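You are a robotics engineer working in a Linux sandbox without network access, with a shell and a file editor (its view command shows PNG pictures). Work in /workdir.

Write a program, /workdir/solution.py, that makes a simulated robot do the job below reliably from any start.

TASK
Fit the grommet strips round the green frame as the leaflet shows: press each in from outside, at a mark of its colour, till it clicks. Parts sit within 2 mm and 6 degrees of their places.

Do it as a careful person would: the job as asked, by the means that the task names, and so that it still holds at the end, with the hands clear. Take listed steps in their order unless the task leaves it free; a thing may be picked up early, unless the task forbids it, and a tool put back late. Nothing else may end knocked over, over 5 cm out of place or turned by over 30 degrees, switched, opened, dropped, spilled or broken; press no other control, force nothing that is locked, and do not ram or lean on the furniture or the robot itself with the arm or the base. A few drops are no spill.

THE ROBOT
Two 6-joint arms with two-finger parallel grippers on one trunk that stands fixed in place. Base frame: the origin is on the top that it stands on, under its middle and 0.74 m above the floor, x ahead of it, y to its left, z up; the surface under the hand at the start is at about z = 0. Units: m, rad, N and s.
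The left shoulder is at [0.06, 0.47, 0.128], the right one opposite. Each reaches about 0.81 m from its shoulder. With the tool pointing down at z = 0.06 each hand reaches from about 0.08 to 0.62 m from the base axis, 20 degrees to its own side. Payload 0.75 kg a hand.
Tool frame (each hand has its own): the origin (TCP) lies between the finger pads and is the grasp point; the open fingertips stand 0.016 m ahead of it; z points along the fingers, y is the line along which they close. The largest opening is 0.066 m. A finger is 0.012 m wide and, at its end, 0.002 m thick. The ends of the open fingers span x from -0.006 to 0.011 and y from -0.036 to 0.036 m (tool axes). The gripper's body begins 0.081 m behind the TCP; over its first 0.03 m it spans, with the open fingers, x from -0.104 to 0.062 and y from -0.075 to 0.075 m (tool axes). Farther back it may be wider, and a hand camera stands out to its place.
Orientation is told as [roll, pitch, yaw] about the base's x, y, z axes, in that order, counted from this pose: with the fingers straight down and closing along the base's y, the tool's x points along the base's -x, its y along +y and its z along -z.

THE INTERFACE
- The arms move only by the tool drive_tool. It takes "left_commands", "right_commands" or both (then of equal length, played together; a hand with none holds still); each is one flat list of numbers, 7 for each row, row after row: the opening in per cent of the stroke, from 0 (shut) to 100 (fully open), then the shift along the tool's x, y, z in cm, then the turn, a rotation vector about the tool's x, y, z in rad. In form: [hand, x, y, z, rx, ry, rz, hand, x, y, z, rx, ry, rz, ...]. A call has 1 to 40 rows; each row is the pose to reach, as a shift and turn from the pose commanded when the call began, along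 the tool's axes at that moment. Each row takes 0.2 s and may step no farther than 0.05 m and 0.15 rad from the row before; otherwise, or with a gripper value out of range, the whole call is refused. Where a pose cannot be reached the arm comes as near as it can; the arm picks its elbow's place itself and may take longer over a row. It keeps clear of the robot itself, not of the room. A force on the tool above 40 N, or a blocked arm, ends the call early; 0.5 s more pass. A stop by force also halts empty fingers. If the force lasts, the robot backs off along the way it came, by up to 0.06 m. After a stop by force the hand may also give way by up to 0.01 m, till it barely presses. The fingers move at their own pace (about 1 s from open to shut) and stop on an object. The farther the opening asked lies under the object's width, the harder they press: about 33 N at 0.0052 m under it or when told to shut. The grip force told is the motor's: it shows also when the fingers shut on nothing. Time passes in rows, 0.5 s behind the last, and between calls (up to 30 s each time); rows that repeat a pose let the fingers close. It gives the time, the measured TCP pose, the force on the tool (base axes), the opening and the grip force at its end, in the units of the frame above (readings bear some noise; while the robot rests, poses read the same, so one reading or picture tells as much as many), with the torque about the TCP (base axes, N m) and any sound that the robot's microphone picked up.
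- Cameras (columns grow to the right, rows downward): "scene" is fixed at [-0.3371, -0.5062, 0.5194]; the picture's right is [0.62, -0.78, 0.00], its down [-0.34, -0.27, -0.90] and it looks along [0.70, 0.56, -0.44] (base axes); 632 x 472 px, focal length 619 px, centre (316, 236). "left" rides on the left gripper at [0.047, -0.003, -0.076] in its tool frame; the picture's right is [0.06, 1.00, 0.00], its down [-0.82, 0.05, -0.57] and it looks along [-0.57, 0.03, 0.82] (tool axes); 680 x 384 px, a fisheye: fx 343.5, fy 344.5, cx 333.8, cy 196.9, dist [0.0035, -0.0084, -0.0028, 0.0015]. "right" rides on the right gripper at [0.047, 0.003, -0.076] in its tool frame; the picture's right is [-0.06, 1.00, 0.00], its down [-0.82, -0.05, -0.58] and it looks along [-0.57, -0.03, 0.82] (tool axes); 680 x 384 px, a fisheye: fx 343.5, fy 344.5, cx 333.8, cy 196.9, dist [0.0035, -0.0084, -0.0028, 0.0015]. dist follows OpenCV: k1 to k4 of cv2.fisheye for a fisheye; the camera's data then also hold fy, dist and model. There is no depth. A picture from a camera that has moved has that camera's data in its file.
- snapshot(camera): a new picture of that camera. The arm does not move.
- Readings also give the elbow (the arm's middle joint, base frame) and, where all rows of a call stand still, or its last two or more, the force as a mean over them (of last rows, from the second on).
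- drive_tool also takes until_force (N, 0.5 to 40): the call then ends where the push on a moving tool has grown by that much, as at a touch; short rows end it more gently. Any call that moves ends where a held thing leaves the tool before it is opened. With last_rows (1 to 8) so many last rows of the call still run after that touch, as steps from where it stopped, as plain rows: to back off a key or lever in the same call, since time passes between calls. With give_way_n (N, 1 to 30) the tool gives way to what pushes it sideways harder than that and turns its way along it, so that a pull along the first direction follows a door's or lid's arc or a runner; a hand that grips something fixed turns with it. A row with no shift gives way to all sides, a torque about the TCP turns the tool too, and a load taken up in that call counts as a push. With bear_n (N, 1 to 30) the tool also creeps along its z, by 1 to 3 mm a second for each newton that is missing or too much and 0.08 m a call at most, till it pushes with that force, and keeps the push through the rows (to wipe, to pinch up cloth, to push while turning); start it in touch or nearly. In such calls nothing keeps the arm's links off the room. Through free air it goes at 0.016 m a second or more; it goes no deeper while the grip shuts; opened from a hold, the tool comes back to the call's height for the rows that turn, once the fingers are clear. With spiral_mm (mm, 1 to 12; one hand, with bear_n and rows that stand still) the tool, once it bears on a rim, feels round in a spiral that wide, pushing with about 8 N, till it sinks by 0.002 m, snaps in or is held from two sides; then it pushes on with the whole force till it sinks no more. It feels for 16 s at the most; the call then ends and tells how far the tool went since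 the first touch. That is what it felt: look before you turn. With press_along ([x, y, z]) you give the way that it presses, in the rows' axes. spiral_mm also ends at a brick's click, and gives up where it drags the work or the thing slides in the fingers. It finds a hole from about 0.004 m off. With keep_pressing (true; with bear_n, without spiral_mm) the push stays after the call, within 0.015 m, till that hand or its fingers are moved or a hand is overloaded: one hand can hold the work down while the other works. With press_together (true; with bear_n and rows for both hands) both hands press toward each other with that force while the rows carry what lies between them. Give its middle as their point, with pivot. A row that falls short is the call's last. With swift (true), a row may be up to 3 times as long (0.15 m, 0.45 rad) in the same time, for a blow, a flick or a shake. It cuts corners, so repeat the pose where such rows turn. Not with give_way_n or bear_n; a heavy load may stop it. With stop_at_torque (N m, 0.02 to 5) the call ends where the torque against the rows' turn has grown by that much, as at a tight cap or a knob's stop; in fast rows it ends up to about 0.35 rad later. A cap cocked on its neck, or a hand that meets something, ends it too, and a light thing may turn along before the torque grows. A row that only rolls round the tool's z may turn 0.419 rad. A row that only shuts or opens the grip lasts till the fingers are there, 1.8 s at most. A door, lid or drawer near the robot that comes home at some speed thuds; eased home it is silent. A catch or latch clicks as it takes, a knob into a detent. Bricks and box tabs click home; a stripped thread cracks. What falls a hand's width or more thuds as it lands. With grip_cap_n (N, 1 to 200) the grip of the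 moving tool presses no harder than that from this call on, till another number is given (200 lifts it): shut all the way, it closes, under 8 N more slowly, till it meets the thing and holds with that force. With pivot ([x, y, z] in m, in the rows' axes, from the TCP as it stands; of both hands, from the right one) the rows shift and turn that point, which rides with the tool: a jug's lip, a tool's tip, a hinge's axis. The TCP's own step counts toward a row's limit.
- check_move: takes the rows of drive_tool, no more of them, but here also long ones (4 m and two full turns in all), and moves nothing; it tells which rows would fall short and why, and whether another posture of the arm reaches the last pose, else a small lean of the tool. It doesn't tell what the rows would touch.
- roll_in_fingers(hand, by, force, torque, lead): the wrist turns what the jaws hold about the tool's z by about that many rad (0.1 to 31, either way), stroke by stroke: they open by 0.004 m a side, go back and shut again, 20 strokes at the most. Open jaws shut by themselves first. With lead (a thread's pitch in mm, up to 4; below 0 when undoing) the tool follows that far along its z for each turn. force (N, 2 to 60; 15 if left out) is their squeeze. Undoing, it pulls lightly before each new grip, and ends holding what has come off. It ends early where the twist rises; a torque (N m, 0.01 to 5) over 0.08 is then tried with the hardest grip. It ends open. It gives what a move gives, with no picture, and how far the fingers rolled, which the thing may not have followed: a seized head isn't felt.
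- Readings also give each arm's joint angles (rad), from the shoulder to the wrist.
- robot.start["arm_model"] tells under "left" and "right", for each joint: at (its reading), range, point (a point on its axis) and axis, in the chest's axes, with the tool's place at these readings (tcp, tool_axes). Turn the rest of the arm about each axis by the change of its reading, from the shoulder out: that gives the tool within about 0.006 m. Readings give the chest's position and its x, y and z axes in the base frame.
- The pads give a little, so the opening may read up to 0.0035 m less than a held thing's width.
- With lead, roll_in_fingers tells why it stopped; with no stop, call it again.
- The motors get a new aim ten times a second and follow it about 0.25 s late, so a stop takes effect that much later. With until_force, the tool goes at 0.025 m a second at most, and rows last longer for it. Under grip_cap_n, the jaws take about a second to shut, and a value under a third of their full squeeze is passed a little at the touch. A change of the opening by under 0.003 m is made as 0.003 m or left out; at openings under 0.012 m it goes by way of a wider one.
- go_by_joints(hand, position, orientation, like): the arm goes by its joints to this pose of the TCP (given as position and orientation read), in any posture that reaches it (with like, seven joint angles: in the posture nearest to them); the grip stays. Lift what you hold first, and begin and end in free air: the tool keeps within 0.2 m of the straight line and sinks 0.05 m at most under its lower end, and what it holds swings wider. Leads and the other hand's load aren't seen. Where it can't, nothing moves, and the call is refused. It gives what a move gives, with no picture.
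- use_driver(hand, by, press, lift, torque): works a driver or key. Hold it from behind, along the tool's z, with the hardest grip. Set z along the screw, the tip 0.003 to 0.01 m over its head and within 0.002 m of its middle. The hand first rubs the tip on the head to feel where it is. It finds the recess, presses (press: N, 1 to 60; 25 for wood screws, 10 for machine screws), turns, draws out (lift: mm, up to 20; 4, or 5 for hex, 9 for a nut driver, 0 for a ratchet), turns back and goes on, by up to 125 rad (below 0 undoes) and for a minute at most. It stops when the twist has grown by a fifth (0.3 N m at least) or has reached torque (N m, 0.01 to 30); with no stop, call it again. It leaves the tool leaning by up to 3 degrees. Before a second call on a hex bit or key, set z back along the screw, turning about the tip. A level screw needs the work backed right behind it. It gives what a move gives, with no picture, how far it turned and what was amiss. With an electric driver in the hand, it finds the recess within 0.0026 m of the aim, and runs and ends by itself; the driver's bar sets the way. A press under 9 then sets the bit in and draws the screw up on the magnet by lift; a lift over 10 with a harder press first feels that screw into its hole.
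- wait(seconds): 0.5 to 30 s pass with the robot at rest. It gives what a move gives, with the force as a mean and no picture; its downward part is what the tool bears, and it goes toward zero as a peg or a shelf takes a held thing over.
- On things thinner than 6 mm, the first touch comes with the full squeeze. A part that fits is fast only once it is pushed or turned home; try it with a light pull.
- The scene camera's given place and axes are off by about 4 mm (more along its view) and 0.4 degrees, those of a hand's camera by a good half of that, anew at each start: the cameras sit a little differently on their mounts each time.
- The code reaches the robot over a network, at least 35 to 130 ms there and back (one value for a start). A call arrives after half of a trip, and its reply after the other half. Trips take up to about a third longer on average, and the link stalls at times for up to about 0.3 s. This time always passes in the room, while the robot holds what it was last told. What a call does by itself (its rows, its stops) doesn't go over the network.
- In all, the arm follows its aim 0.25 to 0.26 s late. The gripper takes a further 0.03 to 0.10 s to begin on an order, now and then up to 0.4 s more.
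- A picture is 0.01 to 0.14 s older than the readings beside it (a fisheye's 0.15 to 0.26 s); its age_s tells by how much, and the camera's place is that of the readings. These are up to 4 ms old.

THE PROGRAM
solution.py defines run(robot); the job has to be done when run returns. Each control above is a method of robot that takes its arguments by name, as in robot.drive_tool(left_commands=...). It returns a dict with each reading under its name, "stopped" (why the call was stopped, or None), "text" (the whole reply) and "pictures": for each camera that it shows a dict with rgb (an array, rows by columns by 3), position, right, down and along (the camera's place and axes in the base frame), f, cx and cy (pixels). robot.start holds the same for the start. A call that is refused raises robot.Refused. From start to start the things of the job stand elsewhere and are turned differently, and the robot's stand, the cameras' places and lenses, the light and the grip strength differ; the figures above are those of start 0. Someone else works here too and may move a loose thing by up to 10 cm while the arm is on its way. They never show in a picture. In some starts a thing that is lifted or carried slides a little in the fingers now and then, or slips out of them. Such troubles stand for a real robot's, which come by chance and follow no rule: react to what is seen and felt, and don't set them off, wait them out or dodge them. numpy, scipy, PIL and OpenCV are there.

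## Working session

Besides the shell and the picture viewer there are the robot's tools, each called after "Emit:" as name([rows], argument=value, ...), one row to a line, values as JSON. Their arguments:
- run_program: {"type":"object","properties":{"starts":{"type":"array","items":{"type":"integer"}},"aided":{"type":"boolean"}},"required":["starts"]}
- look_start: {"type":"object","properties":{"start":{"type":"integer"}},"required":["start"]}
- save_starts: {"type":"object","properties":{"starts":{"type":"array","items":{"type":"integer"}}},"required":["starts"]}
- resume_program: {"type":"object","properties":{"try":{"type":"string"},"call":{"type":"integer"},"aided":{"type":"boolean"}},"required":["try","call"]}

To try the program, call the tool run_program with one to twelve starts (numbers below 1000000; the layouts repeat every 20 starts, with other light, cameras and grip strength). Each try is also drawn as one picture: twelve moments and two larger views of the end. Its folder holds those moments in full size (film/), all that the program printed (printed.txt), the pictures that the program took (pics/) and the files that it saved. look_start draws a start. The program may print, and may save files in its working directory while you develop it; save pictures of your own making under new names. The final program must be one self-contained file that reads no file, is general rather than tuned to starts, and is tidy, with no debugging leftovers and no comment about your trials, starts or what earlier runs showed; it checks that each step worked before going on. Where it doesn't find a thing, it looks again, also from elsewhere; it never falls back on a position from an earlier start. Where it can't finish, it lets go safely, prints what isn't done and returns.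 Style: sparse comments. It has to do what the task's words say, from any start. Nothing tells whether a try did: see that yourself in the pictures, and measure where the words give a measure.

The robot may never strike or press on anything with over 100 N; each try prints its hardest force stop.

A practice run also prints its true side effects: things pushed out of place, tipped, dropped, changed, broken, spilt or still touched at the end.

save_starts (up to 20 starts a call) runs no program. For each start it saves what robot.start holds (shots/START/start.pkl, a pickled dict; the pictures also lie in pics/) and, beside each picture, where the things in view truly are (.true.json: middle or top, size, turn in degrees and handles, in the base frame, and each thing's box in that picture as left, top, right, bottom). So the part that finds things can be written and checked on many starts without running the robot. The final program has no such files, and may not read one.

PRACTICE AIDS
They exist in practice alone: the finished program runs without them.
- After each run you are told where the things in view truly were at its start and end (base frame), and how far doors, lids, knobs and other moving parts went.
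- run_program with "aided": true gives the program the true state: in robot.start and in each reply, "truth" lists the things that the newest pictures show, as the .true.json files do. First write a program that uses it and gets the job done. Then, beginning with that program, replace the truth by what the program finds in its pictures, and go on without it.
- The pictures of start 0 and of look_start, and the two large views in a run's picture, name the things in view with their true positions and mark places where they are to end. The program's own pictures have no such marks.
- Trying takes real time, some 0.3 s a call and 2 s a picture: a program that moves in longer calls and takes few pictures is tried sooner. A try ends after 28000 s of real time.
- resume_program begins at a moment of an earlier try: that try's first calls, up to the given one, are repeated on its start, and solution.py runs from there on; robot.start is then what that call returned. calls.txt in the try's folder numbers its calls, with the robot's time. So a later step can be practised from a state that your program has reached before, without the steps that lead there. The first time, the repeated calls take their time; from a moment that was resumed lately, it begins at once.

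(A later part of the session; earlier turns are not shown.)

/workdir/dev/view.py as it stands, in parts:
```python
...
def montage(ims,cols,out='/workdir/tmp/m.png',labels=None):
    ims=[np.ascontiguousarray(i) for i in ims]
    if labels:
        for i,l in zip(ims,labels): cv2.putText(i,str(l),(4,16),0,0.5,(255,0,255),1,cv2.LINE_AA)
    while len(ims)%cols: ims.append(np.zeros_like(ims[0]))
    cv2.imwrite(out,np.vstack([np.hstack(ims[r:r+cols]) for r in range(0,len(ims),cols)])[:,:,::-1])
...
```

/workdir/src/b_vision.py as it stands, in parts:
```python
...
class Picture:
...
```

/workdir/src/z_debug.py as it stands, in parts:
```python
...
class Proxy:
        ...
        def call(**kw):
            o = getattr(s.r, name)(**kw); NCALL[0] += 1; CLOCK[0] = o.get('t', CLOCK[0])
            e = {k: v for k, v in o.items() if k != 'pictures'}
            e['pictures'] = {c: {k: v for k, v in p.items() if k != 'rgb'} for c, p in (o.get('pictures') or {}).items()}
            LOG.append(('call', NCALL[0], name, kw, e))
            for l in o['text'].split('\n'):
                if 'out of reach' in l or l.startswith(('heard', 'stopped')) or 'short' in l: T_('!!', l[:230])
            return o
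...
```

```bash
cd /workdir; cat src/e_job.py; cat src/z_debug.py
```

```text
# ---------------------------------------------------------------- grips

def hand_points():
    """Points on the fingers (before they open), the gripper's body and the camera."""
    fingers = [(x, side * (2 + 0.45 * h), -h) for h in np.arange(0, 97, 8.0) for side in (1, -1)
               for x in np.linspace(-5 - 0.37 * h, 5 + 0.21 * h, 4)]
    body = [(x, y, z) for x in np.linspace(-107, 59, 12) for y in np.linspace(-75, 75, 11) for z in (-97, -127)]
    camera = [(x, y, z) for x, z in ((35, -95), (55, -80), (75, -105)) for y in (-20, 0, 20)]
    return np.array(fingers), np.array(body + camera, float)


FINGERS, BODY = hand_points()


def racket_distance(points):
    """Least distance of points, in the frame's axes, from its head, its shaft and the vise."""
    x, y, z = points.T
    return min(RING.distance(points).min() - 5, np.where(y > 120, np.hypot(x, z) - 5, 99).min(),
               np.max([np.abs(x) - 50, np.abs(y - 220) - 40, z - 15], 0).min())


def grip_in_strip(kind, lean):
    """The fingertips on an upright strip's ends, their front edges level with its inner face."""
    R = downward(0, lean)
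    z = -3.4 + 2 * TIP_HALF_WIDTH * max(0.0, np.sin(-lean))
    corner = np.array([SHAPE[kind].sag + 0.3 + z * np.tan(FRONT_SLOPE + lean), 0, z])
    return pose(corner + TIP_HALF_WIDTH * R[:, 0], R)


def attitude(strip):
    """Heading of the strip, and how far its pegs point below that."""
    ahead = unit(np.cross(strip[:3, 1], Z))
    return angle_about(Z, X, ahead), np.arctan2(-strip[2, 0], strip[:3, 0] @ ahead)


def both_ways_up(strip):
    return sorted((strip, strip @ pose(R=turned(0, 0, np.pi))), key=lambda T: abs(attitude(T)[1]))


def underside(strip, kind):
    return apply(strip, SHAPE[kind].corners)[:, 2].min()


def fingertip_corners(tip):
    return apply(tip, np.outer([-1, 1], X) * TIP_HALF_WIDTH)


def grip_on(strip, kind, lean):
    """The hand's pose on a resting strip; the lean is counted from the strip's own upright."""
    pitch = attitude(strip)[1]
    tip = strip @ grip_in_strip(kind, lean if abs(pitch) < 0.7 else 0.0)
    if abs(pitch) >= 0.7:
        tip = pose(apply(strip, X * (SHAPE[kind].sag - THICKNESS / 2)), strip[:3, :3] @ downward(0, lean))
        low = min(fingertip_corners(tip), key=lambda corner: corner[2])
        tip = shifted(tip, tip[:3, 3] - low)
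        return shifted(tip, Z * (underside(strip, kind) + 0.5 - fingertip_corners(tip)[:, 2].min()))
    return shifted(tip, Z * max(0.0, underside(strip, kind) + 1.3 - fingertip_corners(tip)[:, 2].min()))


def lean_of(held):
    """The hand's lean against a strip, from the strip's pose in the hand."""
    return np.arctan2(-held[2, 0], -held[2, 2])


def free_depth(held, kind):
    """How near its seat the strip can go before the fingers meet the frame, and if they hold it well."""
    corners = fingertip_corners(inverse(held))
    slope = np.tan(FRONT_SLOPE + np.clip(lean_of(held), -1, 1))
    front = corners[0, 0] + (3.0 - corners[0, 2]) * slope - SHAPE[kind].sag
    return max(2.3, front), corners[:, 2].min() < 2.0 and -4.0 < front < 4.6


# ---------------------------------------------------------------- the job

class Strip:
    def __init__(self, kind, where):
        self.kind, self.pose = kind, where


class Job:
    LEANS = (-0.15, -0.25, -0.05, 0.05, 0.15, 0.22, 0.29, 0.36, 0.43, 0.5)
    NUDGES = ((0, 0), (0, 0), (0, 0.7), (0, -0.7), (0, 1.4), (0, -1.4), (0.7, 0), (-0.7, 0))

    def __init__(self, robot):
        self.belief = Belief()
        self.left, self.right = self.arms = [Arm(robot, side, self.belief) for side in ("left", "right")]
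        self.loose, self.board, self.entered = [], [], []
        self.relay = None

    def use(self, arm):
        for other in self.arms:
            if other is not arm:
                other.park()

    def seat(self, k):
        return self.belief.frame() @ RING.seat(k)

    # Room round the hand.

    def room(self, tip, opening, fingers=True):
        """Distance from the frame, its vise, the leaflet behind it, the robot's stand and the table."""
        spread_out = FINGERS + np.outer(np.sign(FINGERS[:, 1]), Y) * opening / 2
        body = apply(tip, BODY)
        world = np.vstack([body, apply(tip, spread_out)]) if fingers else body
        local = apply(inverse(self.belief.frame()), world)
        x, y, z = local.T
        return min(racket_distance(local),
                   np.maximum(205 + 0.45 * z - x, -300 - y).min(),
                   np.hypot(world[:, 0], world[:, 1]).min() - 55,
                   body[:, 2].min() - 15)

    def can_descend(self, arm, tip, opening, margin=6):
        heights = np.arange(0, Arm.TRAVEL_HEIGHT - tip[2, 3], 16)
        return (all(self.room(shifted(tip, Z * h), opening) > margin for h in heights)
                and all(arm.solve(shifted(tip, Z * h), 0.36) is not None for h in (0, 100)))

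    # Looking.

    def look(self, arm, need_frame=False):
        """Takes a picture and learns from it what it shows of the frame and of a held strip."""
        picture, camera = arm.picture()
        if arm.load:
            self.see_held(arm, picture)
        if not self.see_frame(arm, picture, camera, need_frame) and need_frame:
            raise Trouble("the frame is not seen where it was")
        return picture, camera()

    def see_frame(self, arm, picture, camera, insist):
        def view(state):
            return inverse(camera(state)) @ self.belief.frame(state)

        guess = view(self.belief.state)
        hidden = np.zeros_like(picture.fingers)
        for kind, k in self.entered:
            picture.draw_strip(hidden, guess @ RING.seat(k) @ pose(-X), kind)
        if arm.load:
            picture.draw_strip(hidden, arm.tip_in_camera @ arm.held, arm.load.kind)
        hidden = cv2.dilate(hidden, np.ones((7, 7))) | picture.fingers
        if len(frame_edges(picture, hidden, guess, 2)[0]) < 70:
            return False
        slope = self.belief.slope(view)
        for slack in (0, 4) if insist else (0,):
            self.belief.loosen_frame(slack)
            prior = slope @ self.belief.covariance @ slope.T
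            vague = np.trace(prior[:3, :3]) > 9
            fit = Fit(picture, guess, prior, lambda T, reach: frame_edges(picture, hidden, T, reach),
                      (7, 5, 3, 2, 2) if vague else (5, 3, 2),
                      pull_to_green(picture, guess, prior) if vague else np.zeros(6))
            if fit.count > 50 and fit.share > 0.7 and fit.change @ np.linalg.solve(prior, fit.change) < 40:
                self.belief.absorb(view, slope, fit)
                return True
        return False

    def see_held(self, arm, picture):
        kind, guess = arm.load.kind, arm.tip_in_camera @ arm.held
        prior = spread(1.5, 0.5, 1.5, 0.015, 0.08, 0.015)
        fit = Fit(picture, guess, prior, lambda T, reach: strip_edges(picture, kind, True, T, reach), (4, 3, 2, 2))
        if fit.share < 0.7:
            seeds = [guess @ pose(R=turned(0, pitch)) for pitch in np.arange(-0.6, 0.61, 0.15)]
            fit = max(fit, best_strip(picture, kind, seeds, 22, prior, True)[1], key=lambda f: f.share)
        if fit.share < 0.4:
            raise Trouble("the strip is not seen between the fingers")
        arm.held = inverse(arm.tip_in_camera) @ fit.pose

    def see_strips(self, picture, camera, kinds, near=None):
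        """Loose strips in the picture; with `near`, only the one nearest to that place."""
        to_frame, found = inverse(self.belief.frame()), []
        for kind in kinds:
            places = strip_blobs(picture, camera, kind)
            if near is not None:
                places = sorted((p for p in places if np.linalg.norm(p - near) < 130),
                                key=lambda p: np.linalg.norm(p - near))
            for place in places:
                sight = camera[:3, 3] + np.outer(np.linspace(0, 1, 60), place - camera[:3, 3])
                if racket_distance(apply(to_frame, sight)) < 3:
                    continue
                where = resting_strip(picture, camera, kind, place)
                if where is not None:
                    found.append(Strip(kind, where))
                    if near is not None:
                        break
        return found

    def note(self, strips):
        for strip in strips:
            self.loose = [other for other in self.loose if other.kind != strip.kind
                          or np.linalg.norm((other.pose - strip.pose)[:2, 3]) > 16] + [strip]

    def view_from(self, arm, x, y, z, yaw):
        self.use(arm)
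        arm.travel(pose([x, y, z], downward(yaw)))

    def find_frame(self):
        views = [(self.left, 320, 110, 0), (self.left, 260, 200, -0.5), (self.right, 320, -90, 0.8),
                 (self.left, 400, 200, -0.5), (self.right, 340, -250, 0)]
        for arm, x, y, yaw in views:
            self.view_from(arm, x, y, 235, yaw)
            picture, camera = arm.picture()
            frame = search_frame(picture, camera())
            if frame is not None:
                self.belief.place_frame(frame)
                if self.see_frame(arm, picture, camera, True):
                    return
        raise Trouble("the frame was not found")

    def learn_arm(self, arm, places):
        """Looks at the frame from over these places, so that the arm's errors become known."""
        self.use(arm)
        seen, fingertips = 0, False
        for k, height in places:
            seat = self.seat(k)
            arm.travel(seat @ pose([-10, 0, height], downward(0, -0.15)))
            fingertips = fingertips or arm.find_fingertips()
            picture, camera = arm.picture()
            seen += self.see_frame(arm, picture, camera, False)
        if seen < 2 or not fingertips:
            raise Trouble(f"the {arm.side} camera does not make out the frame and the fingers")

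    def survey(self, kinds, enough):
        """Looks the table over, view by view, until enough strips are known."""
        views = [(self.right, 250, -230, 0), (self.right, 370, -230, 0), (self.right, 190, -90, 0.3),
                 (self.right, 350, -70, 0.3), (self.left, 290, 110, -0.3), (self.left, 390, 130, -0.3),
                 (self.left, 170, 120, -0.3), (self.right, 330, -380, 0), (self.right, 470, -300, 0),
                 (self.right, 190, -250, -0.5), (self.left, 330, 230, -1.6), (self.right, 300, -90, 1.6)]
        for arm, x, y, yaw in views:
            self.view_from(arm, x, y, 150, yaw)
            self.note(self.see_strips(*self.look(arm), kinds))
            if sum(strip.kind in kinds for strip in self.loose) >= enough:
                return

    # Planning.

    def insertion_fits(self, arm, held, k, bend):
        poses = [self.seat(k) @ pose([x, 0, z]) @ inverse(held) for x, z in ((-26, 26), (-26, 0), (0, 0))]
        return all(arm.solve(T, bend) is not None and self.room(T, 0, False) > 0 for T in poses)

    def ways_to_insert(self, kind, k):
        """Arms and leans that serve this place, the best first."""
        ways = [(abs(lean + 0.15) + 0.35 * (arm is self.left), arm, lean) for arm in self.arms for lean in self.LEANS
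                if self.insertion_fits(arm, inverse(grip_in_strip(kind, lean)), k, 0.38)]
        if not ways:
            raise Trouble("no arm reaches the place")
        return [way[1:] for way in sorted(ways, key=lambda way: way[0])]

    def plan_grip(self, strip, ways):
        """An arm and a lean to take the strip with: one of the ways if it can be, else any."""
        opening = 2 * HALF_LENGTH[strip.kind] + 14
        turns = [T for T in both_ways_up(strip.pose) if abs(attitude(T)[1]) < 2.1]
        others = [(arm, T, lean - attitude(T)[1]) for arm in self.arms[::-1] for T in turns
                  for lean in np.arange(-0.75, 0.56, 0.1)]
        direct = [(arm, turns[0], lean) for arm, lean in ways if abs(lean + attitude(turns[0])[1]) < 0.7]
        for margin in (6, 1):
            for arm, T, lean in direct + sorted(others, key=lambda other: abs(other[2] + 0.15)):
                tip = grip_on(T, strip.kind, lean)
                if arm.solve(tip) is not None and self.can_descend(arm, tip, opening, margin):
                    return arm, T, lean
        return None

    def plan_relay(self, arm, ways):
        """A pose on the bare table where this arm can leave its strip and the inserting arm take it."""
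        kind = arm.load.kind
        opening = 2 * HALF_LENGTH[kind] + 14
        pitch = np.clip(lean_of(arm.held), -0.75, 0.5) - lean_of(arm.held)
        spots = np.array([(x, y, 0.0) for x in range(110, 470, 15) for y in range(-140, 120, 15)])
        local = apply(inverse(self.belief.frame()), spots)
        taken = np.array(self.board + [strip.pose[:3, 3] for strip in self.loose])
        free = np.min([np.hypot(local[:, 0], local[:, 1]) - 120, np.hypot(*spots.T[:2]) - 110,
                       np.linalg.norm(spots[:, None] - taken, axis=2).min(1) - 35, 100 - local[:, 0]]
                      + [(575 - np.linalg.norm(spots - a.chain.shoulder * [1, 1, 0], axis=1)) * 2
                         for a in self.arms], 0)
        choices = [(spot, yaw) for spot in spots[np.argsort(-free)[:25]]
                   for yaw in sorted(np.arange(-np.pi, np.pi, np.pi / 6), key=abs)]
        for margin in (14, 6):
            for taker, lean in ways[:3]:
                for spot, yaw in ([self.relay] if self.relay else []) + choices:
                    down = pose(spot, turned(yaw, pitch))
                    down = shifted(down, -Z * underside(down, kind))
                    upright = pose(spot + Z * HALF_HEIGHT, turned(yaw))
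                    if (self.can_descend(taker, grip_on(upright, kind, lean), opening, margin)
                            and self.can_descend(arm, down @ inverse(arm.held), opening, margin)):
                        self.relay = spot, yaw
                        return down, upright
        raise Trouble("there is no free spot to put the strip down")

    def plan_pinch(self, k):
        ways = [(abs(lean) + 0.2 * arm.parked, arm, downward(yaw, lean)) for arm in self.arms
                for yaw in (np.pi / 2, -np.pi / 2) for lean in np.arange(-0.5, 0.51, 0.1)]
        for _, arm, R in sorted(ways, key=lambda way: way[0]):
            poses = [self.seat(k) @ pose([2.2, 0, z], R) for z in (-3, 26)]
            if all(arm.solve(T, 0.34) is not None and self.room(T, 0, False) > 0 for T in poses):
                return arm, R
        raise Trouble("no arm reaches over the strip")

    # Handling.

    def spot_again(self, arm, strip):
        """Updates the strip's pose from a new picture; tells whether it lay about as expected."""
        found = self.see_strips(*self.look(arm), [strip.kind], strip.pose[:3, 3])
        if not found:
            return False
        moves = [(to_vector(inverse(strip.pose) @ T), T) for T in both_ways_up(found[0].pose)]
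        move, strip.pose = max(moves, key=lambda m: np.trace(strip.pose[:3, :3].T @ m[1][:3, :3]))
        self.note([strip])
        return np.linalg.norm(move[:3]) < 14 and np.linalg.norm(move[3:]) < 0.3

    def search_round(self, arm, kind, place):
        """Looks down on the table round a place where a strip has gone missing."""
        for yaw, back in ((0, 0), (0, 70), (0, -70), (1.5, 0), (-1.5, 0)):
            heading = yaw + angle_about(Z, X, place - arm.chain.shoulder)
            self.view_from(arm, *(place - turned(heading) @ X * (20 + back))[:2], 135, heading)
            known = [strip.pose[:2, 3] for strip in self.loose if strip.kind == kind]
            found = [strip for strip in self.see_strips(*self.look(arm), [kind])
                     if all(np.linalg.norm(strip.pose[:2, 3] - other) > 16 for other in known)]
            self.note(found)
            if found:
                return

    def pick(self, strip, ways):
        """Takes the strip by its ends; gives the arm that holds it."""
        plan = self.plan_grip(strip, ways)
        if plan is None:
            raise Trouble("the strip lies where no hand can take it")
        arm, strip.pose, lean = plan
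        self.use(arm)
        length = 2 * HALF_LENGTH[strip.kind]

        def grip(up):
            return shifted(grip_on(strip.pose, strip.kind, lean), Z * up)

        arm.opening = length + 14
        arm.travel(grip(30))
        approach = Approach(arm, grip(15), -Z, 10)
        approach.come(grip(18))
        for _ in range(3):
            before = strip.pose
            if not self.spot_again(arm, strip):
                if strip.pose is before:
                    self.loose.remove(strip)
                    self.search_round(arm, strip.kind, before[:3, 3])
                return None
            near = approach.miss(grip(15), np.zeros((1, 3))) < 5
            approach.settle(grip(15), 0.9)
            if near:
                break
        approach.advance(grip(0))
        arm.grip(0)
        if abs(arm.width() - length + 1) > 2.5:
            arm.grip(length + 14)
            raise Trouble("the fingers did not close on the strip's ends")
        self.loose.remove(strip)
        held = inverse(arm.tip()) @ strip.pose
        arm.load, arm.held = strip, pose(held[:3, 3] * [1, 0, 1], downward(0, lean_of(held)).T)
        arm.lift(strip.pose[2, 3] + 25)
        self.look(arm)
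        return arm

    def put_down(self, arm, ways):
        strip = arm.load
        down, upright = self.plan_relay(arm, ways)
        arm.travel(shifted(down @ inverse(arm.held), Z * 28))
        self.look(arm)
        tip = down @ inverse(arm.held)
        approach = Approach(arm, shifted(tip, Z * 10), -Z, 10)
        approach.settle(shifted(tip, Z * 12), 1.5)
        approach.advance(shifted(tip, Z * -2.5))
        arm.load, strip.pose = None, upright
        self.note([strip])
        arm.grip(2 * HALF_LENGTH[strip.kind] + 14)
        arm.lift(40)

    def fetch(self, kind, k):
        """Gets a strip into a hand, held so that it can go in at the place; gives that arm."""
        ways = self.ways_to_insert(kind, k)
        for _ in range(10):
            arm = next((arm for arm in self.arms if arm.load), None)
            if arm is None:
                if not any(strip.kind == kind for strip in self.loose):
                    self.survey([kind], 1)
                strips = [strip for strip in self.loose if strip.kind == kind]
                if not strips:
                    raise Trouble(f"no loose {COLOUR[kind]} strip was found")
                self.pick(strips[-1], ways)
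            elif free_depth(arm.held, kind)[1] and self.insertion_fits(arm, arm.held, k, 0.3):
                return arm
            else:
                self.put_down(arm, ways)
        raise Trouble("the strip could not be taken in a good grip")

    def insert(self, arm, k):
        """Slides the pegs into their holes and lets go."""
        kind = arm.load.kind

        def hand(x, y=0.0, z=0.0):
            return self.seat(k) @ pose([x, y, z]) @ inverse(arm.held)

        arm.travel(hand(-26, 0, 26))
        self.look(arm, True)
        arm.follow([arm.reach(hand(-26))])
        approach = Approach(arm, hand(-13), self.seat(k)[:3, 0], 12)
        approach.come(hand(-17))
        for nudge in self.NUDGES:
            for attempt in range(6):
                approach.settle(hand(-13, *nudge), 0.45 if attempt else 1.2, apply(arm.held, SHAPE[kind].tips))
                _, camera = self.look(arm, True)
                if not free_depth(arm.held, kind)[1]:
                    raise Trouble("the strip has slid in the fingers")
                pegs = apply(arm.held, SHAPE[kind].tips)
                if approach.miss(hand(-13, *nudge), pegs, camera @ arm.tip_in_camera) < 0.5 + 0.05 * attempt:
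                    break
            approach.advance(hand(-free_depth(arm.held, kind)[0], *nudge))
            self.belief.loosen_frame(0.4)
            there = inverse(self.seat(k)) @ arm.tip() @ arm.held
            if there[0, 3] > -5.8 and np.abs(there[1:3, 3]).max() < 2.5:
                arm.load = None
                self.entered.append((kind, k))
                arm.grip(2 * HALF_LENGTH[kind] + 8)
                here, out = arm.tip(), -self.seat(k)[:3, 0]
                arm.follow([arm.reach(shifted(here, out * a + Z * b), 8) for a, b in ((6, 3), (12, 22))], step=8.0)
                return
            approach.come(hand(-15))
        raise Trouble("the pegs did not find their holes")

    def press_home(self, kind, k):
        """Squeezes the strip against the frame from outside until it clicks."""
        arm, R = self.plan_pinch(k)
        self.use(arm)

        def hand(z):
            return self.seat(k) @ pose([2.2, 0, z], R)

        arm.travel(hand(26), FRAME_HEIGHT + 28 if np.linalg.norm((arm.tip() - hand(0))[:2, 3]) < 40 else Arm.TRAVEL_HEIGHT)
        arm.grip(32)
        arm.clicked = False
        for height in (-1.0, 2.5, -3.5, 1.0):
            approach = Approach(arm, hand(14), -Z, 10)
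            approach.come(hand(16))
            self.look(arm, True)
            approach.settle(hand(14), 0.8)
            approach.advance(hand(height))
            arm.grip(0)
            width = arm.width()
            arm.grip(32)
            self.belief.loosen_frame(0.7)
            arm.lift(FRAME_HEIGHT + 24)
            if arm.clicked:
                return
            if width < 9:
                self.entered.remove((kind, k))
                raise Trouble("the strip is not in its holes")
        raise Trouble("the strip did not click")

    def recover(self):
        """Brings the hands clear, and finds out what has become of a strip that was held."""
        for arm in self.arms:
            here = arm.tip()
            if here[2, 3] < FRAME_HEIGHT + 15 and RING.distance(apply(inverse(self.belief.frame()), here[None, :3, 3]))[0] < 25:
                if arm.load:
                    arm.follow([arm.reach(shifted(here, -(here @ arm.held)[:3, 0] * 16), 8)], step=6.0)
                else:
                    arm.grip(max(arm.opening, 32))
            if arm.load:
                arm.grip(0)
                if abs(arm.width() - 2 * HALF_LENGTH[arm.load.kind] + 1) > 2.5:
                    kind, arm.load = arm.load.kind, None
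                    arm.grip(STROKE)
                    self.search_round(arm, kind, here[:3, 3])
            arm.lift(Arm.TRAVEL_HEIGHT)

    def fit_strip(self, kind, k):
        for _ in range(7):
            try:
                if (kind, k) not in self.entered:
                    self.insert(self.fetch(kind, k), k)
                self.press_home(kind, k)
                return True
            except Trouble as trouble:
                print(f"{COLOUR[kind]} strip at hole {k}: {trouble}")
                try:
                    self.recover()
                except Trouble as trouble:
                    print(trouble)
        return False

    def prepare(self):
        self.find_frame()
        self.learn_arm(self.left, ((-17.5, 110), (-23, 60), (-4, 60), (12.5, 60)))
        self.learn_arm(self.right, ((-29, 110), (35, 60), (-23, 60)))
        self.survey(list(COLOUR), len(PLACES))
        self.board = [strip.pose[:3, 3] for strip in self.loose]


def run(robot):
    job = Job(robot)
    job.prepare()
    for kind, k in PLACES:
        if not job.fit_strip(kind, k):
            print(f"Not done: the {COLOUR[kind]} strip at hole {k}.")
    for arm in job.arms:
        arm.park()


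# ======== debug hooks (not part of the final file)
import pickle, time, traceback, functools, copy
np.set_printoptions(precision=2, suppress=True, linewidth=200)
LOG = []; TRACE = []; NCALL = [0]; CLOCK = [0.0]; DEPTH = [0]; STATES = {}
def deg(v): return np.r_[v[:3], np.degrees(v[3:])]
def T_(*a): TRACE.append('%4d %6.1f %s' % (NCALL[0], CLOCK[0], ' ' * DEPTH[0] + ' '.join(('%.2f' % x if isinstance(x, float) else str(x)) for x in a)))
class Proxy:
    def __init__(s, r): s.r = r; s.start = r.start; s.Refused = r.Refused
    def __getattr__(s, name):
        def call(**kw):
            o = getattr(s.r, name)(**kw); NCALL[0] += 1; CLOCK[0] = o.get('t', CLOCK[0])
            e = {k: v for k, v in o.items() if k != 'pictures'}
            e['pictures'] = {c: {k: v for k, v in p.items() if k != 'rgb'} for c, p in (o.get('pictures') or {}).items()}
            LOG.append(('call', NCALL[0], name, kw, e))
            for l in o['text'].split('\n'):
                if 'out of reach' in l or l.startswith(('heard', 'stopped')) or 'short' in l: T_('!!', l[:230])
            return o
        return call
def hook(cls, name, before=None, after=None):
    f = getattr(cls, name)
    @functools.wraps(f)
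    def g(*a, **k):
        if before: before(*a, **k)
        DEPTH[0] += 1
        try: r = f(*a, **k)
        except Trouble as t:
            if not hasattr(t, 'told'): t.told = 1; T_('TROUBLE', name, str(t)[:150])
            raise
        finally: DEPTH[0] -= 1
        if after: after(r, *a, **k)
        return r
    setattr(cls, name, g)
FITS = []
hook(Fit, '__init__', after=lambda r, s, p, g, prior, *a: (setattr(s, 'm2', s.change @ np.linalg.solve(prior, s.change)), FITS.append(s), FITS.__delitem__(slice(0, -9))))
def after_frame(r, s, arm, pic, camera, insist):
    f = FITS[-1] if FITS and FITS[-1] is not getattr(s, '_f', None) else None
    if f is None: return
    if r or insist: T_('frame', arm.side[0], r, deg(f.change), f.count, f.share, 'm2 %.0f' % f.m2)
    LOG.append(('frame', NCALL[0], arm.side, r, f.pose, f.information, arm.last_looked, arm.tip_in_camera, s.belief.state.copy(), f.count, f.share))
hook(Job, 'see_frame', before=lambda s, *a: setattr(s, '_f', FITS[-1] if FITS else None), after=after_frame)
def after_held(r, s, arm, pic):
    G = inverse(arm.held); T_('held', G[:3, 3], 'lean', float(lean_of(arm.held)), 'd', deg(to_vector(inverse(s._h) @ arm.held)), FITS[-1].count, FITS[-1].share)
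    LOG.append(('held', NCALL[0], arm.side, arm.load.kind, arm.tip_in_camera @ s._h, arm.tip_in_camera @ arm.held, arm.tip_in_camera))
hook(Job, 'see_held', before=lambda s, arm, pic: setattr(s, '_h', arm.held), after=after_held)
def desc(st): a = attitude(both_ways_up(st.pose)[0]); return '%s%s %.0f/%.0f' % (COLOUR[st.kind][0], np.round(st.pose[:3, 3]).astype(int), *np.degrees(a))
def after_strips(r, s, pic, cam, kinds, near=None):
    T_('strips', len(r), *[desc(x) for x in r]); LOG.append(('strips', NCALL[0], cam, kinds, near, [(x.kind, x.pose) for x in r]))
hook(Job, 'see_strips', after=after_strips)
hook(Approach, 'come', after=lambda r, s, g: (T_('come', (s.arm.tip() - g)[:3, 3] @ np.c_[s.way, np.cross(Z, s.way), Z] if abs(s.way[2]) < .5 else (s.arm.tip() - g)[:3, 3], 'trim', np.round(s.trim * 1000).astype(int)),
     LOG.append(('come', NCALL[0], s.arm.side, s.arm.chain.inverse(s.arm.aim), s.arm.joints(), s.sides, s.run, s.arm.chain.moments(s.arm.joints()), s.passes))))
hook(Approach, 'advance', after=lambda r, s, g: T_('advance', (s.arm.tip() - g)[:3, 3] @ np.c_[s.way, np.cross(Z, s.way), Z] if abs(s.way[2]) < .5 else (s.arm.tip() - g)[:3, 3], 'F', np.array(s.arm.reply[s.arm.side + '_force'])))
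hook(Arm, 'grip', after=lambda r, s, o: T_('grip', s.side[0], float(o), '->', float(s.width())))
hook(Job, 'plan_grip', after=lambda r, s, st, w: T_('plan_grip', desc(st), r and (r[0].side, round(float(r[2]), 2))))
hook(Job, 'ways_to_insert', after=lambda r, s, kind, k: T_('ways', [(a.side[0], l) for a, l in r[:4]]))
hook(Job, 'plan_relay', after=lambda r, s, a, w: T_('relay', s.relay[0], float(np.degrees(s.relay[1]))))
hook(Job, 'plan_pinch', after=lambda r, s, k: T_('pinch', r[0].side, r[1][:, 2]))
for n in ('pick', 'put_down', 'press_home', 'recover', 'search_round', 'survey', 'learn_arm', 'find_frame'):
    hook(Job, n, before=functools.partial(lambda n, *a: T_(n.upper()), n))
K_ = [None]
def rel(s, arm, cam):
    if arm.load and K_[0] is not None:
        E = inverse(s.seat(K_[0])) @ cam @ arm.tip_in_camera @ arm.held
        if abs(E[2, 3]) < 8 and abs(E[0, 3]) < 30:
            tips = apply(E, SHAPE[arm.load.kind].tips).mean(0) - SHAPE[arm.load.kind].tips.mean(0)
            T_('REL tips', tips, deg(to_vector(E))[3:]); LOG.append(('rel', NCALL[0], arm.side, arm.load.kind, K_[0], tips, E))
hook(Job, 'look', after=lambda r, s, arm, *a: rel(s, arm, r[1]))
hook(Job, 'insert', before=lambda s, arm, k: (T_('INSERT', arm.side, k), K_.__setitem__(0, k)), after=lambda *a: K_.__setitem__(0, None))
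JOB = [None]
def look_after_push(r, s, g):
    if abs(s.way[2]) < .5 and s.arm.load and CHECK_PUSH:
        job = JOB[0]; keep = job.belief.state.copy(), job.belief.covariance.copy(), s.arm.held, s.arm.last_looked
        job.belief.loosen_frame(.4); see = job.see_held; job.see_held = lambda *a: None
        try: job.look(s.arm)
        except Trouble: pass
        del job.see_held; job.belief.state, job.belief.covariance, s.arm.held, s.arm.last_looked = keep
hook(Approach, 'advance', after=look_after_push)
def save_state(s, kind, k):
    T_('=====', COLOUR[kind], k, 'frame', s.belief.state[34:] * [1, 1, 57.3]); DEPTH[0] = 0
hook(Job, 'fit_strip', before=save_state, after=lambda r, s, kind, k: T_('DONE' if r else 'FAILED', k))
hook(Job, '__init__', after=lambda r, s, robot: JOB.__setitem__(0, s))
_run = run
def run(robot):
    t0 = time.time(); c0 = time.process_time()
    try: _run(Proxy(robot))
    except BaseException: print(traceback.format_exc()[-900:])
    finally:
        st = dict(robot.start); st['pictures'] = {c: {k: v for k, v in p.items() if k != 'rgb'} for c, p in st['pictures'].items()}
        pickle.dump((st, LOG), open('log.pkl', 'wb')); open('trace.txt', 'w').write('\n'.join(TRACE) + '\n')
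        print('calls', NCALL[0], 'sim', CLOCK[0], 'real %.0f cpu %.0f' % (time.time() - t0, time.process_time() - c0), 'done', sum(' DONE' in l for l in TRACE), 'troubles', sum('TROUBLE' in l for l in TRACE))
CHECK_PUSH = True
```

```bash
cd /workdir; cat dev/load.py; ls runs/026_start0 | head -20; ls runs/026_start0/pics | head -30; sed -n 1,75p runs/026_start0/trace.txt | cut -c1-220
```

```text
import sys,glob,pickle,json,time
sys.path.insert(0,'/workdir/dev')
for f in sorted(glob.glob('/workdir/src/[a-y]_*.py')): exec(compile(open(f).read(),f,'exec'))
from view import montage,plot
np.set_printoptions(precision=2,suppress=True,linewidth=200)
def deg(v): return np.r_[v[:3],np.degrees(v[3:])]
def start(s): return pickle.load(open(f'/workdir/shots/{s}/start.pkl','rb'))
def toolpose(r,side): 
    a=r[side+'_orientation']; return pose(np.array(r[side+'_position'])*1000,downward(a[2],a[1],a[0]))
def dots(pic,T,meas,z=2,box=None,gam=1):
    pts,uv,n,o,w=meas; im=cv2.resize((255*(pic.rgb/255)**gam).astype(np.uint8),None,fx=z,fy=z,interpolation=cv2.INTER_CUBIC)
    P=lambda u:tuple(((u+.5)*z*16-8).astype(int))
    for a,b,c in zip(uv,n,o):
        if np.isfinite(c): cv2.circle(im,P(a+b*c),14,(0,0,255),-1,cv2.LINE_AA,4)
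        cv2.circle(im,P(a),12,(255,0,255) if not abs(c)<.9 else (0,255,255),-1,cv2.LINE_AA,4)
    return im if box is None else im[box[1]*z:box[3]*z,box[0]*z:box[2]*z]
calls.txt
film
film.png
log.pkl
pics
printed.txt
solution.py
trace.txt
000_left.json
000_left.png
000_right.json
000_right.png
000_scene.json
000_scene.png
004_left.json
004_left.png
006_left.json
006_left.png
007_left.json
007_left.png
010_left.json
010_left.png
013_left.json
013_left.png
015_left.json
015_left.png
019_right.json
019_right.png
020_right.json
020_right.png
023_right.json
023_right.png
026_right.json
026_right.png
028_right.json
028_right.png
031_right.json
031_right.png
   0    0.0 FIND_FRAME
   3    5.1  frame l True [ 0.19 -2.43 -3.24  3.21 -0.82 -0.28] 108 1.00 m2 2
   3    5.1 LEARN_ARM
   6    8.6  frame l True [ 0.69  4.42  2.8  -0.9  -0.29  0.02] 141 0.93 m2 5
   8   10.9  frame l True [-1.   -0.49  2.15 -0.22 -0.21  0.01] 115 0.97 m2 5
  10   16.5  frame l True [-2.01 -1.36 -1.24  0.16  0.    0.2 ] 109 0.92 m2 3
  12   21.1  frame l True [ 0.84  0.14  0.32  0.23 -0.24 -0.01] 108 0.92 m2 2
  12   21.1 LEARN_ARM
  16   32.4  frame r True [ 2.27 -0.44 -0.92 -0.96 -0.25 -1.28] 129 0.98 m2 3
  18   36.8  frame r True [-1.42  1.    0.88  0.05 -0.03  0.03] 109 0.92 m2 1
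  20   42.6  frame r True [ 0.11 -0.06  0.12 -0.08  0.11 -0.1 ] 112 0.97 m2 1
  20   42.6 SURVEY
  22   47.3  strips 12 r[ 270 -128   10] 4/0 r[ 273 -191   11] 3/11 r[ 277 -253   10] 2/8 r[ 281 -317    8] 2/8 y[ 333 -187    8] 11/-65 y[ 335 -250    9] 4/4 y[ 339 -313    9] 3/6 b[ 390 -216   11] 3/0 b[ 395 -298   10]
  24   50.9  strips 6 y[ 338 -313   11] 1/17 b[ 385 -134   10] 4/11 b[ 389 -217   13] 3/12 b[ 395 -299   10] 2/12 b[ 434 -214   12] 3/2 b[ 440 -297    9] 2/2
  26   55.5   frame r True [-1.29  0.62 -0.08  0.1   0.08 -0.03] 90 0.99 m2 1
  26   55.5  strips 8 r[ 282 -318   10] 1/0 r[ 279 -255   10] 3/2 r[ 277 -193    8] 1/2 r[ 272 -129   11] 3/3 y[ 341 -315   10] 0/9 y[ 330 -126   12] 2/8 b[ 389 -135   10] 2/-0 b[ 435 -132    9] 2/3
  26   55.5 ===== black 23 frame [347.37  95.8   -0.3 ]
  26   55.5  ways [('l', 0.22), ('l', 0.29), ('l', 0.36), ('l', 0.43)]
  26   55.5  PICK
  26   55.5   plan_grip b[ 435 -132    9] 2/3 ('right', -0.11)
  28   64.0   come [ 1.6  -2.19 -3.84] trim [0 0 0 0 0 0]
  29   64.0   strips 1 b[ 434 -214   12] 3/1
  29   64.0  PICK
  29   64.0   plan_grip b[ 434 -214   12] 3/1 ('right', -0.16)
  31   70.7   come [ 1.78 -1.14 -1.6 ] trim [0 0 0 0 0 0]
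  32   70.7   strips 1 b[ 429 -132   11] 3/-0
  32   70.7  PICK
  32   70.7   plan_grip b[ 429 -132   11] 3/-0 ('right', -0.15)
  34   77.4   come [ 1.45 -0.98 -3.42] trim [0 0 0 0 0 0]
  35   77.4   strips 1 b[ 389 -216   13] 3/-0
  35   77.4  PICK
  35   77.4   plan_grip b[ 389 -216   13] 3/-0 ('right', -0.14)
  37   84.0   come [ 1.06 -1.75 -0.73] trim [0 0 0 0 0 0]
  38   84.0   strips 1 b[ 393 -298   12] 3/0
  38   84.0  PICK
  38   84.0   plan_grip b[ 393 -298   12] 3/0 ('right', -0.15)
  40   89.9   come [ 1.52 -0.45  1.16] trim [0 0 0 0 0 0]
  41   89.9   strips 1 b[ 388 -216   12] 3/-0
  41   89.9  PICK
  41   89.9   plan_grip b[ 388 -216   12] 3/-0 ('right', -0.15)
  43   96.0   come [ 0.56 -1.92 -0.5 ] trim [0 0 0 0 0 0]
  44   96.0   strips 1 b[ 385 -134   13] 3/-0
  44   96.0  PICK
  44   96.0   plan_grip b[ 385 -134   13] 3/-0 ('right', -0.15)
  46  102.3   come [ 1.41 -1.9  -1.97] trim [0 0 0 0 0 0]
  47  102.3   strips 0
  47  102.3   SEARCH_ROUND
  49  106.7    strips 5 b[ 440 -297   11] 2/4 b[ 391 -216   13] 2/14 b[ 435 -214   12] 2/3 b[ 387 -134   11] 4/14 b[ 431 -132   11] 4/1
  49  106.7  PICK
  49  106.7   plan_grip b[ 431 -132   11] 4/1 ('right', -0.17)
  51  114.1   come [ 1.38 -2.13 -3.14] trim [0 0 0 0 0 0]
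  52  114.1   strips 1 b[ 434 -214   12] 3/0
  52  114.1  PICK
  52  114.1   plan_grip b[ 434 -214   12] 3/0 ('right', -0.15)
  54  120.7   come [ 0.82 -1.36 -2.04] trim [0 0 0 0 0 0]
  55  120.7   strips 1 b[ 429 -132   12] 3/-0
  55  120.7  PICK
  55  120.7   plan_grip b[ 429 -132   12] 3/-0 ('right', -0.15)
  57  127.2   come [ 1.37 -1.88 -3.21] trim [0 0 0 0 0 0]
  58  127.2   strips 1 b[ 389 -216   13] 3/-0
  58  127.2  RECOVER
  59  129.5  ways [('l', 0.22), ('l', 0.29), ('l', 0.36), ('l', 0.43)]
  59  129.5  PICK
  59  129.5   plan_grip b[ 389 -216   13] 3/-0 ('right', -0.14)
  61  135.0   come [ 1.13 -2.1  -0.68] trim [0 0 0 0 0 0]
  62  135.0   strips 1 b[ 393 -298   12] 3/0
  62  135.0  PICK
  62  135.0   plan_grip b[ 393 -298   12] 3/0 ('right', -0.15)
  64  141.1   come [ 0.96 -0.43  0.83] trim [0 0 0 0 0 0]
  65  141.1   strips 1 b[ 388 -216   12] 3/-0
  65  141.1  PICK
  65  141.1   plan_grip b[ 388 -216   12] 3/-0 ('right', -0.15)
  67  147.0   come [ 0.92 -1.56 -0.88] trim [0 0 0 0 0 0]
  68  147.0   strips 1 b[ 384 -134   12] 3/-0
  68  147.0  PICK
```

```bash
cd /workdir; cat dev/view.py; head -40 runs/026_start0/calls.txt | cut -c1-150; grep -n "=====" runs/026_start0/trace.txt; ls runs/026_start0/pics | wc -l; ls runs/026_start0/pics | sed -n 30,60p | tr '\n' ' '
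```

```text
import pickle,cv2,numpy as np,sys
def shots(run): return {e[2]:e for e in pickle.load(open(f'/workdir/runs/{run}/log.pkl','rb')) if e[0]=='shot'}
def montage(ims,cols,out='/workdir/tmp/m.png',labels=None):
    ims=[np.ascontiguousarray(i) for i in ims]
    if labels:
        for i,l in zip(ims,labels): cv2.putText(i,str(l),(4,16),0,0.5,(255,0,255),1,cv2.LINE_AA)
    while len(ims)%cols: ims.append(np.zeros_like(ims[0]))
    cv2.imwrite(out,np.vstack([np.hstack(ims[r:r+cols]) for r in range(0,len(ims),cols)])[:,:,::-1])
def plot(series,w=420,h=280,title=''):
    im=np.full((h,w,3),255,np.uint8); X=np.concatenate([s[0] for s in series]); Y=np.concatenate([s[1] for s in series])
    x0,x1,y0,y1=X.min(),X.max()+1e-9,Y.min(),Y.max()+1e-9
    f=lambda x,y:(int((40+(x-x0)/(x1-x0)*(w-50))*16),int((h-20-(y-y0)/(y1-y0)*(h-40))*16))
    if y0<0<y1: cv2.line(im,f(x0,0),f(x1,0),(200,200,200),1,cv2.LINE_AA,4)
    if x0<0<x1: cv2.line(im,f(0,y0),f(0,y1),(200,200,200),1,cv2.LINE_AA,4)
    for s,c in zip(series,[(0,0,220),(220,0,0),(0,150,0),(200,120,0),(150,0,150),(0,0,0)]):
        pts=[f(x,y) for x,y in zip(s[0],s[1])]
        for p in pts: cv2.circle(im,p,28,c,-1,cv2.LINE_AA,4)
        if len(s)>2:
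            for a,b in zip(pts,pts[1:]): cv2.line(im,a,b,c,1,cv2.LINE_AA,4)
    for t,p in (('%.3g'%y1,(0,22)),('%.3g'%y0,(0,h-20)),('%.3g'%x0,(35,h-4)),('%.3g'%x1,(w-45,h-4)),(title,(w//2-40,12))): cv2.putText(im,t,p,0,.4,(0,0,0),1,cv2.LINE_AA)
    return im
def zoom(e,box=(230,100,440,240),z=2.2,gam=.7): return cv2.resize((255*(e[3]['rgb'][box[1]:box[3],box[0]:box[2]]/255.)**gam).astype(np.uint8),None,fx=z,fy=z,interpolation=cv2.INTER_CUBIC)
1 2.7 s drive_tool
2 5.1 s drive_tool
3 5.2 s snapshot
4 8.6 s drive_tool
5 8.7 s snapshot
6 8.8 s snapshot
7 10.9 s drive_tool
8 11.0 s snapshot
9 16.5 s drive_tool
10 16.6 s snapshot
11 21.1 s drive_tool
12 21.2 s snapshot
13 27.8 s drive_tool
14 32.4 s drive_tool
15 32.5 s snapshot
16 32.6 s snapshot
17 36.8 s drive_tool
18 36.9 s snapshot
19 42.6 s drive_tool
20 42.7 s snapshot
21 47.3 s drive_tool
22 47.4 s snapshot
23 50.9 s drive_tool
24 51.0 s snapshot
25 55.5 s drive_tool
26 55.6 s snapshot
27 61.4 s drive_tool
28 64.0 s drive_tool
29 64.1 s snapshot
30 68.5 s drive_tool
31 70.7 s drive_tool
32 70.9 s snapshot
33 75.0 s drive_tool
34 77.4 s drive_tool
35 77.5 s snapshot
36 82.2 s drive_tool
37 84.0 s drive_tool
38 84.1 s snapshot
39 88.1 s drive_tool
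40 89.9 s drive_tool
17:  26   55.5 ===== black 23 frame [347.37  95.8   -0.3 ]
345: 273  595.3 ===== black 35 frame [347.37  95.8   -0.3 ]
685: 532 1170.4 ===== yellow 17.50 frame [347.37  95.8   -0.3 ]
852: 666 1462.3 ===== red 8 frame [347.37  95.8   -0.3 ]
458
031_right.png 033_right.json 033_right.png 037_right.json 037_right.png 041_right.json 041_right.png 045_right.json 045_right.png 049_right.json 049_right.png 053_right.json 053_right.png 057_right.json 057_right.png 061_right.json 061_right.png 064_right.json 064_right.png 068_right.json 068_right.png 072_right.json 072_right.png 076_right.json 076_right.png 081_right.json 081_right.png 084_right.json 084_right.png 088_right.json 088_right.png 
```

```bash
cd /workdir; cat >> dev/load.py <<'EOF'
from PIL import Image
class Run:
    def __init__(s,name):
        s.dir=glob.glob(f'/workdir/runs/{name}*')[0]; s.start,s.log=pickle.load(open(s.dir+'/log.pkl','rb'))
        s.files=[f for f in sorted(glob.glob(s.dir+'/pics/*.png'),key=lambda f:int(f.split('/')[-1].split('_')[0])) if not f.split('/')[-1].startswith('000_')]
        s.snaps=[e for e in s.log if e[0]=='call' and e[2]=='snapshot']; s.file={e[1]:f for e,f in zip(s.snaps,s.files)}; s.call={e[1]:e for e in s.log if e[0]=='call'}
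    def rgb(s,n): return np.array(Image.open(s.file[n]).convert('RGB'))
    def pic(s,n):
        d=dict(list(s.call[n][4]['pictures'].values())[0]); d['rgb']=s.rgb(n); return Picture(d)
    def of(s,kind,n=None): return [e for e in s.log if e[0]==kind and (n is None or e[1]==n)]
EOF
cd dev; cat > t30.py <<'EOF'
from load import *
r=Run('026'); print(len(r.files),len(r.snaps))
ims=[]
for n in (29,32,35,47):
    p=r.pic(n); im=r.rgb(n).copy(); im[(p.fingers>0)&(cv2.erode(p.fingers,np.ones((3,3)))==0)]=(255,0,255); ims.append(im)
montage(ims,2)
EOF
python3 t30.py
```

```text
226 226
```

View /workdir/tmp/m.png

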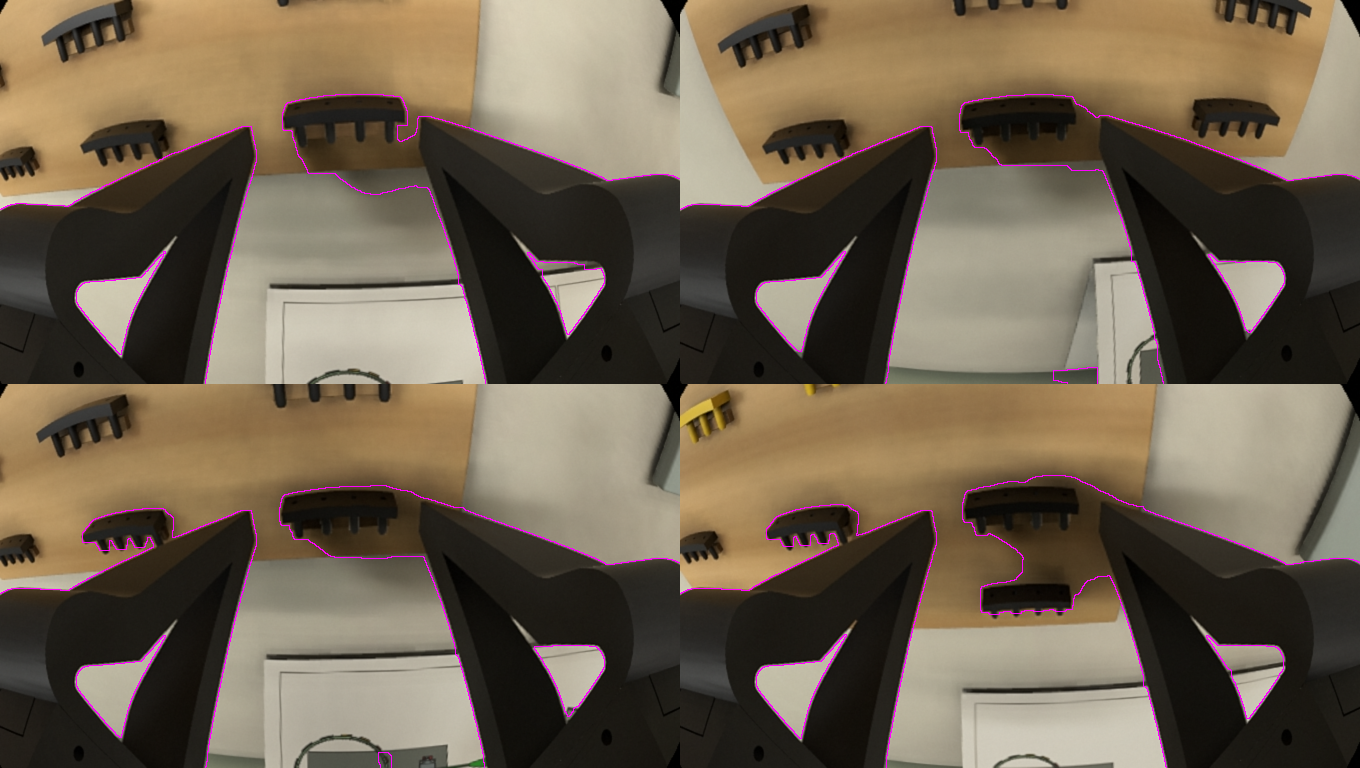

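```bash
cd /workdir; sed -n 685,860p runs/026_start0/trace.txt | cut -c1-200 | awk 'NR<75 || NR>160'
```

```text
 532 1170.4 ===== yellow 17.50 frame [347.37  95.8   -0.3 ]
 532 1170.4  ways [('l', -0.05), ('l', 0.05), ('l', 0.15), ('l', 0.22)]
 532 1170.4  PICK
 532 1170.4   plan_grip y[ 330 -126   12] 2/8 ('right', -0.19)
 534 1176.5   come [ 2.16 -1.59 -2.01] trim [0 0 0 0 0 0]
 535 1176.5   strips 1 y[ 327 -125   13] 3/2
 536 1179.1   come [-0.31 -0.9  -0.49] trim [ 3 -6  3  6 -2 -2]
 537 1182.0   come [0.07 0.46 0.31] trim [ 4 -9  5  5 -9 -3]
 538 1182.0   strips 1 y[ 331 -188   13] 2/2
 538 1182.0  PICK
 538 1182.0   plan_grip y[ 331 -188   13] 2/2 ('right', -0.18)
 540 1187.8   come [ 1.36 -2.07 -0.3 ] trim [0 0 0 0 0 0]
 541 1187.8   strips 1 y[ 334 -250   12] 3/1
 541 1187.8  PICK
 541 1187.8   plan_grip y[ 334 -250   12] 3/1 ('right', -0.17)
 543 1193.9   come [ 1.71 -1.57  1.04] trim [0 0 0 0 0 0]
 544 1193.9   strips 1 y[ 330 -188   13] 3/2
 544 1193.9  PICK
 544 1193.9   plan_grip y[ 330 -188   13] 3/2 ('right', -0.18)
 546 1199.8   come [ 1.24 -1.81 -1.02] trim [0 0 0 0 0 0]
 547 1199.8   strips 1 y[ 334 -250   13] 3/2
 547 1199.8  PICK
 547 1199.8   plan_grip y[ 334 -250   13] 3/2 ('right', -0.18)
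 549 1205.7   come [ 1.93 -1.54  1.14] trim [0 0 0 0 0 0]
 550 1205.7   strips 1 y[ 330 -187   13] 3/2
 550 1205.7  PICK
 550 1205.7   plan_grip y[ 330 -187   13] 3/2 ('right', -0.18)
 552 1211.5   come [ 1.6  -1.66 -0.31] trim [0 0 0 0 0 0]
 553 1211.5   strips 1 y[ 327 -126   14] 3/3
 553 1211.5  PICK
 553 1211.5   plan_grip y[ 327 -126   14] 3/3 ('right', -0.1)
 555 1218.0   come [ 1.46 -2.26 -2.33] trim [0 0 0 0 0 0]
 556 1218.0   strips 1 y[ 331 -188   13] 3/2
 556 1218.0  PICK
 556 1218.0   plan_grip y[ 331 -188   13] 3/2 ('right', -0.19)
 558 1224.2   come [ 1.48 -1.99 -1.06] trim [0 0 0 0 0 0]
 559 1224.2   strips 1 y[ 327 -125   13] 3/1
 559 1224.2  PICK
 559 1224.2   plan_grip y[ 327 -125   13] 3/1 ('right', -0.17)
 561 1230.5   come [ 2.11 -2.08 -2.74] trim [0 0 0 0 0 0]
 562 1230.5   strips 1 y[ 331 -188   13] 3/1
 562 1230.5  PICK
 562 1230.5   plan_grip y[ 331 -188   13] 3/1 ('right', -0.17)
 564 1236.4   come [ 1.77 -2.15 -0.54] trim [0 0 0 0 0 0]
 565 1236.4   strips 1 y[ 327 -126   13] 3/1
 565 1236.4  RECOVER
 566 1238.8  ways [('l', -0.05), ('l', 0.05), ('l', 0.15), ('l', 0.22)]
 566 1238.8  PICK
 566 1238.8   plan_grip y[ 327 -126   13] 3/1 ('right', -0.17)
 568 1244.1   come [ 1.35 -2.88 -2.24] trim [0 0 0 0 0 0]
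 569 1244.1   strips 1 y[ 331 -188   12] 3/1
 569 1244.1  PICK
 569 1244.1   plan_grip y[ 331 -188   12] 3/1 ('right', -0.17)
 571 1249.9   come [ 1.84 -1.67 -0.43] trim [0 0 0 0 0 0]
 572 1249.9   strips 1 y[ 334 -250   13] 3/1
 572 1249.9  PICK
 572 1249.9   plan_grip y[ 334 -250   13] 3/1 ('right', -0.17)
 574 1255.8   come [ 1.41 -1.08  0.65] trim [0 0 0 0 0 0]
 575 1255.8   strips 1 y[ 337 -311   13] 3/1
 575 1255.8  PICK
 575 1255.8   plan_grip y[ 337 -311   13] 3/1 ('right', -0.16)
 577 1261.6   come [ 1.41 -0.28  1.01] trim [0 0 0 0 0 0]
 578 1261.6   strips 1 y[ 333 -250   13] 3/1
 578 1261.6  PICK
 578 1261.6   plan_grip y[ 333 -250   13] 3/1 ('right', -0.18)
 580 1267.5   come [ 1.01 -1.09  0.25] trim [0 0 0 0 0 0]
 581 1267.5   strips 1 y[ 337 -312   12] 3/1
 581 1267.5  PICK
 581 1267.5   plan_grip y[ 337 -312   12] 3/1 ('right', -0.17)
 583 1273.4   come [ 1.37 -0.92  1.57] trim [0 0 0 0 0 0]
 584 1273.4   strips 1 y[ 333 -249   12] 4/3
 584 1273.4  PICK
 584 1273.4   plan_grip y[ 333 -249   12] 4/3 ('right', -0.1)
 586 1279.3   come [ 0.97 -0.83  0.09] trim [0 0 0 0 0 0]
 665 1460.7  ways [('l', -0.05), ('l', 0.05), ('l', 0.15), ('l', 0.22)]
 665 1460.7  INSERT left 17.50
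 665 1460.7   TROUBLE insert the left arm cannot reach its goal
 665 1460.7  RECOVER
 666 1462.3   grip l 0.00 -> 25.40
 666 1462.3   TROUBLE recover the left arm cannot reach its goal
 666 1462.3 FAILED 17.50
 666 1462.3 ===== red 8 frame [347.37  95.8   -0.3 ]
 666 1462.3  ways [('l', -0.15), ('l', -0.25), ('l', -0.05), ('l', 0.05)]
 666 1462.3  INSERT left 8
 666 1462.3   TROUBLE insert the left arm cannot reach its goal
 666 1462.3  RECOVER
 667 1464.0   grip l 0.00 -> 25.40
 667 1464.0   TROUBLE recover the left arm cannot reach its goal
 667 1464.0  ways [('l', -0.15), ('l', -0.25), ('l', -0.05), ('l', 0.05)]
 667 1464.0  INSERT left 8
```

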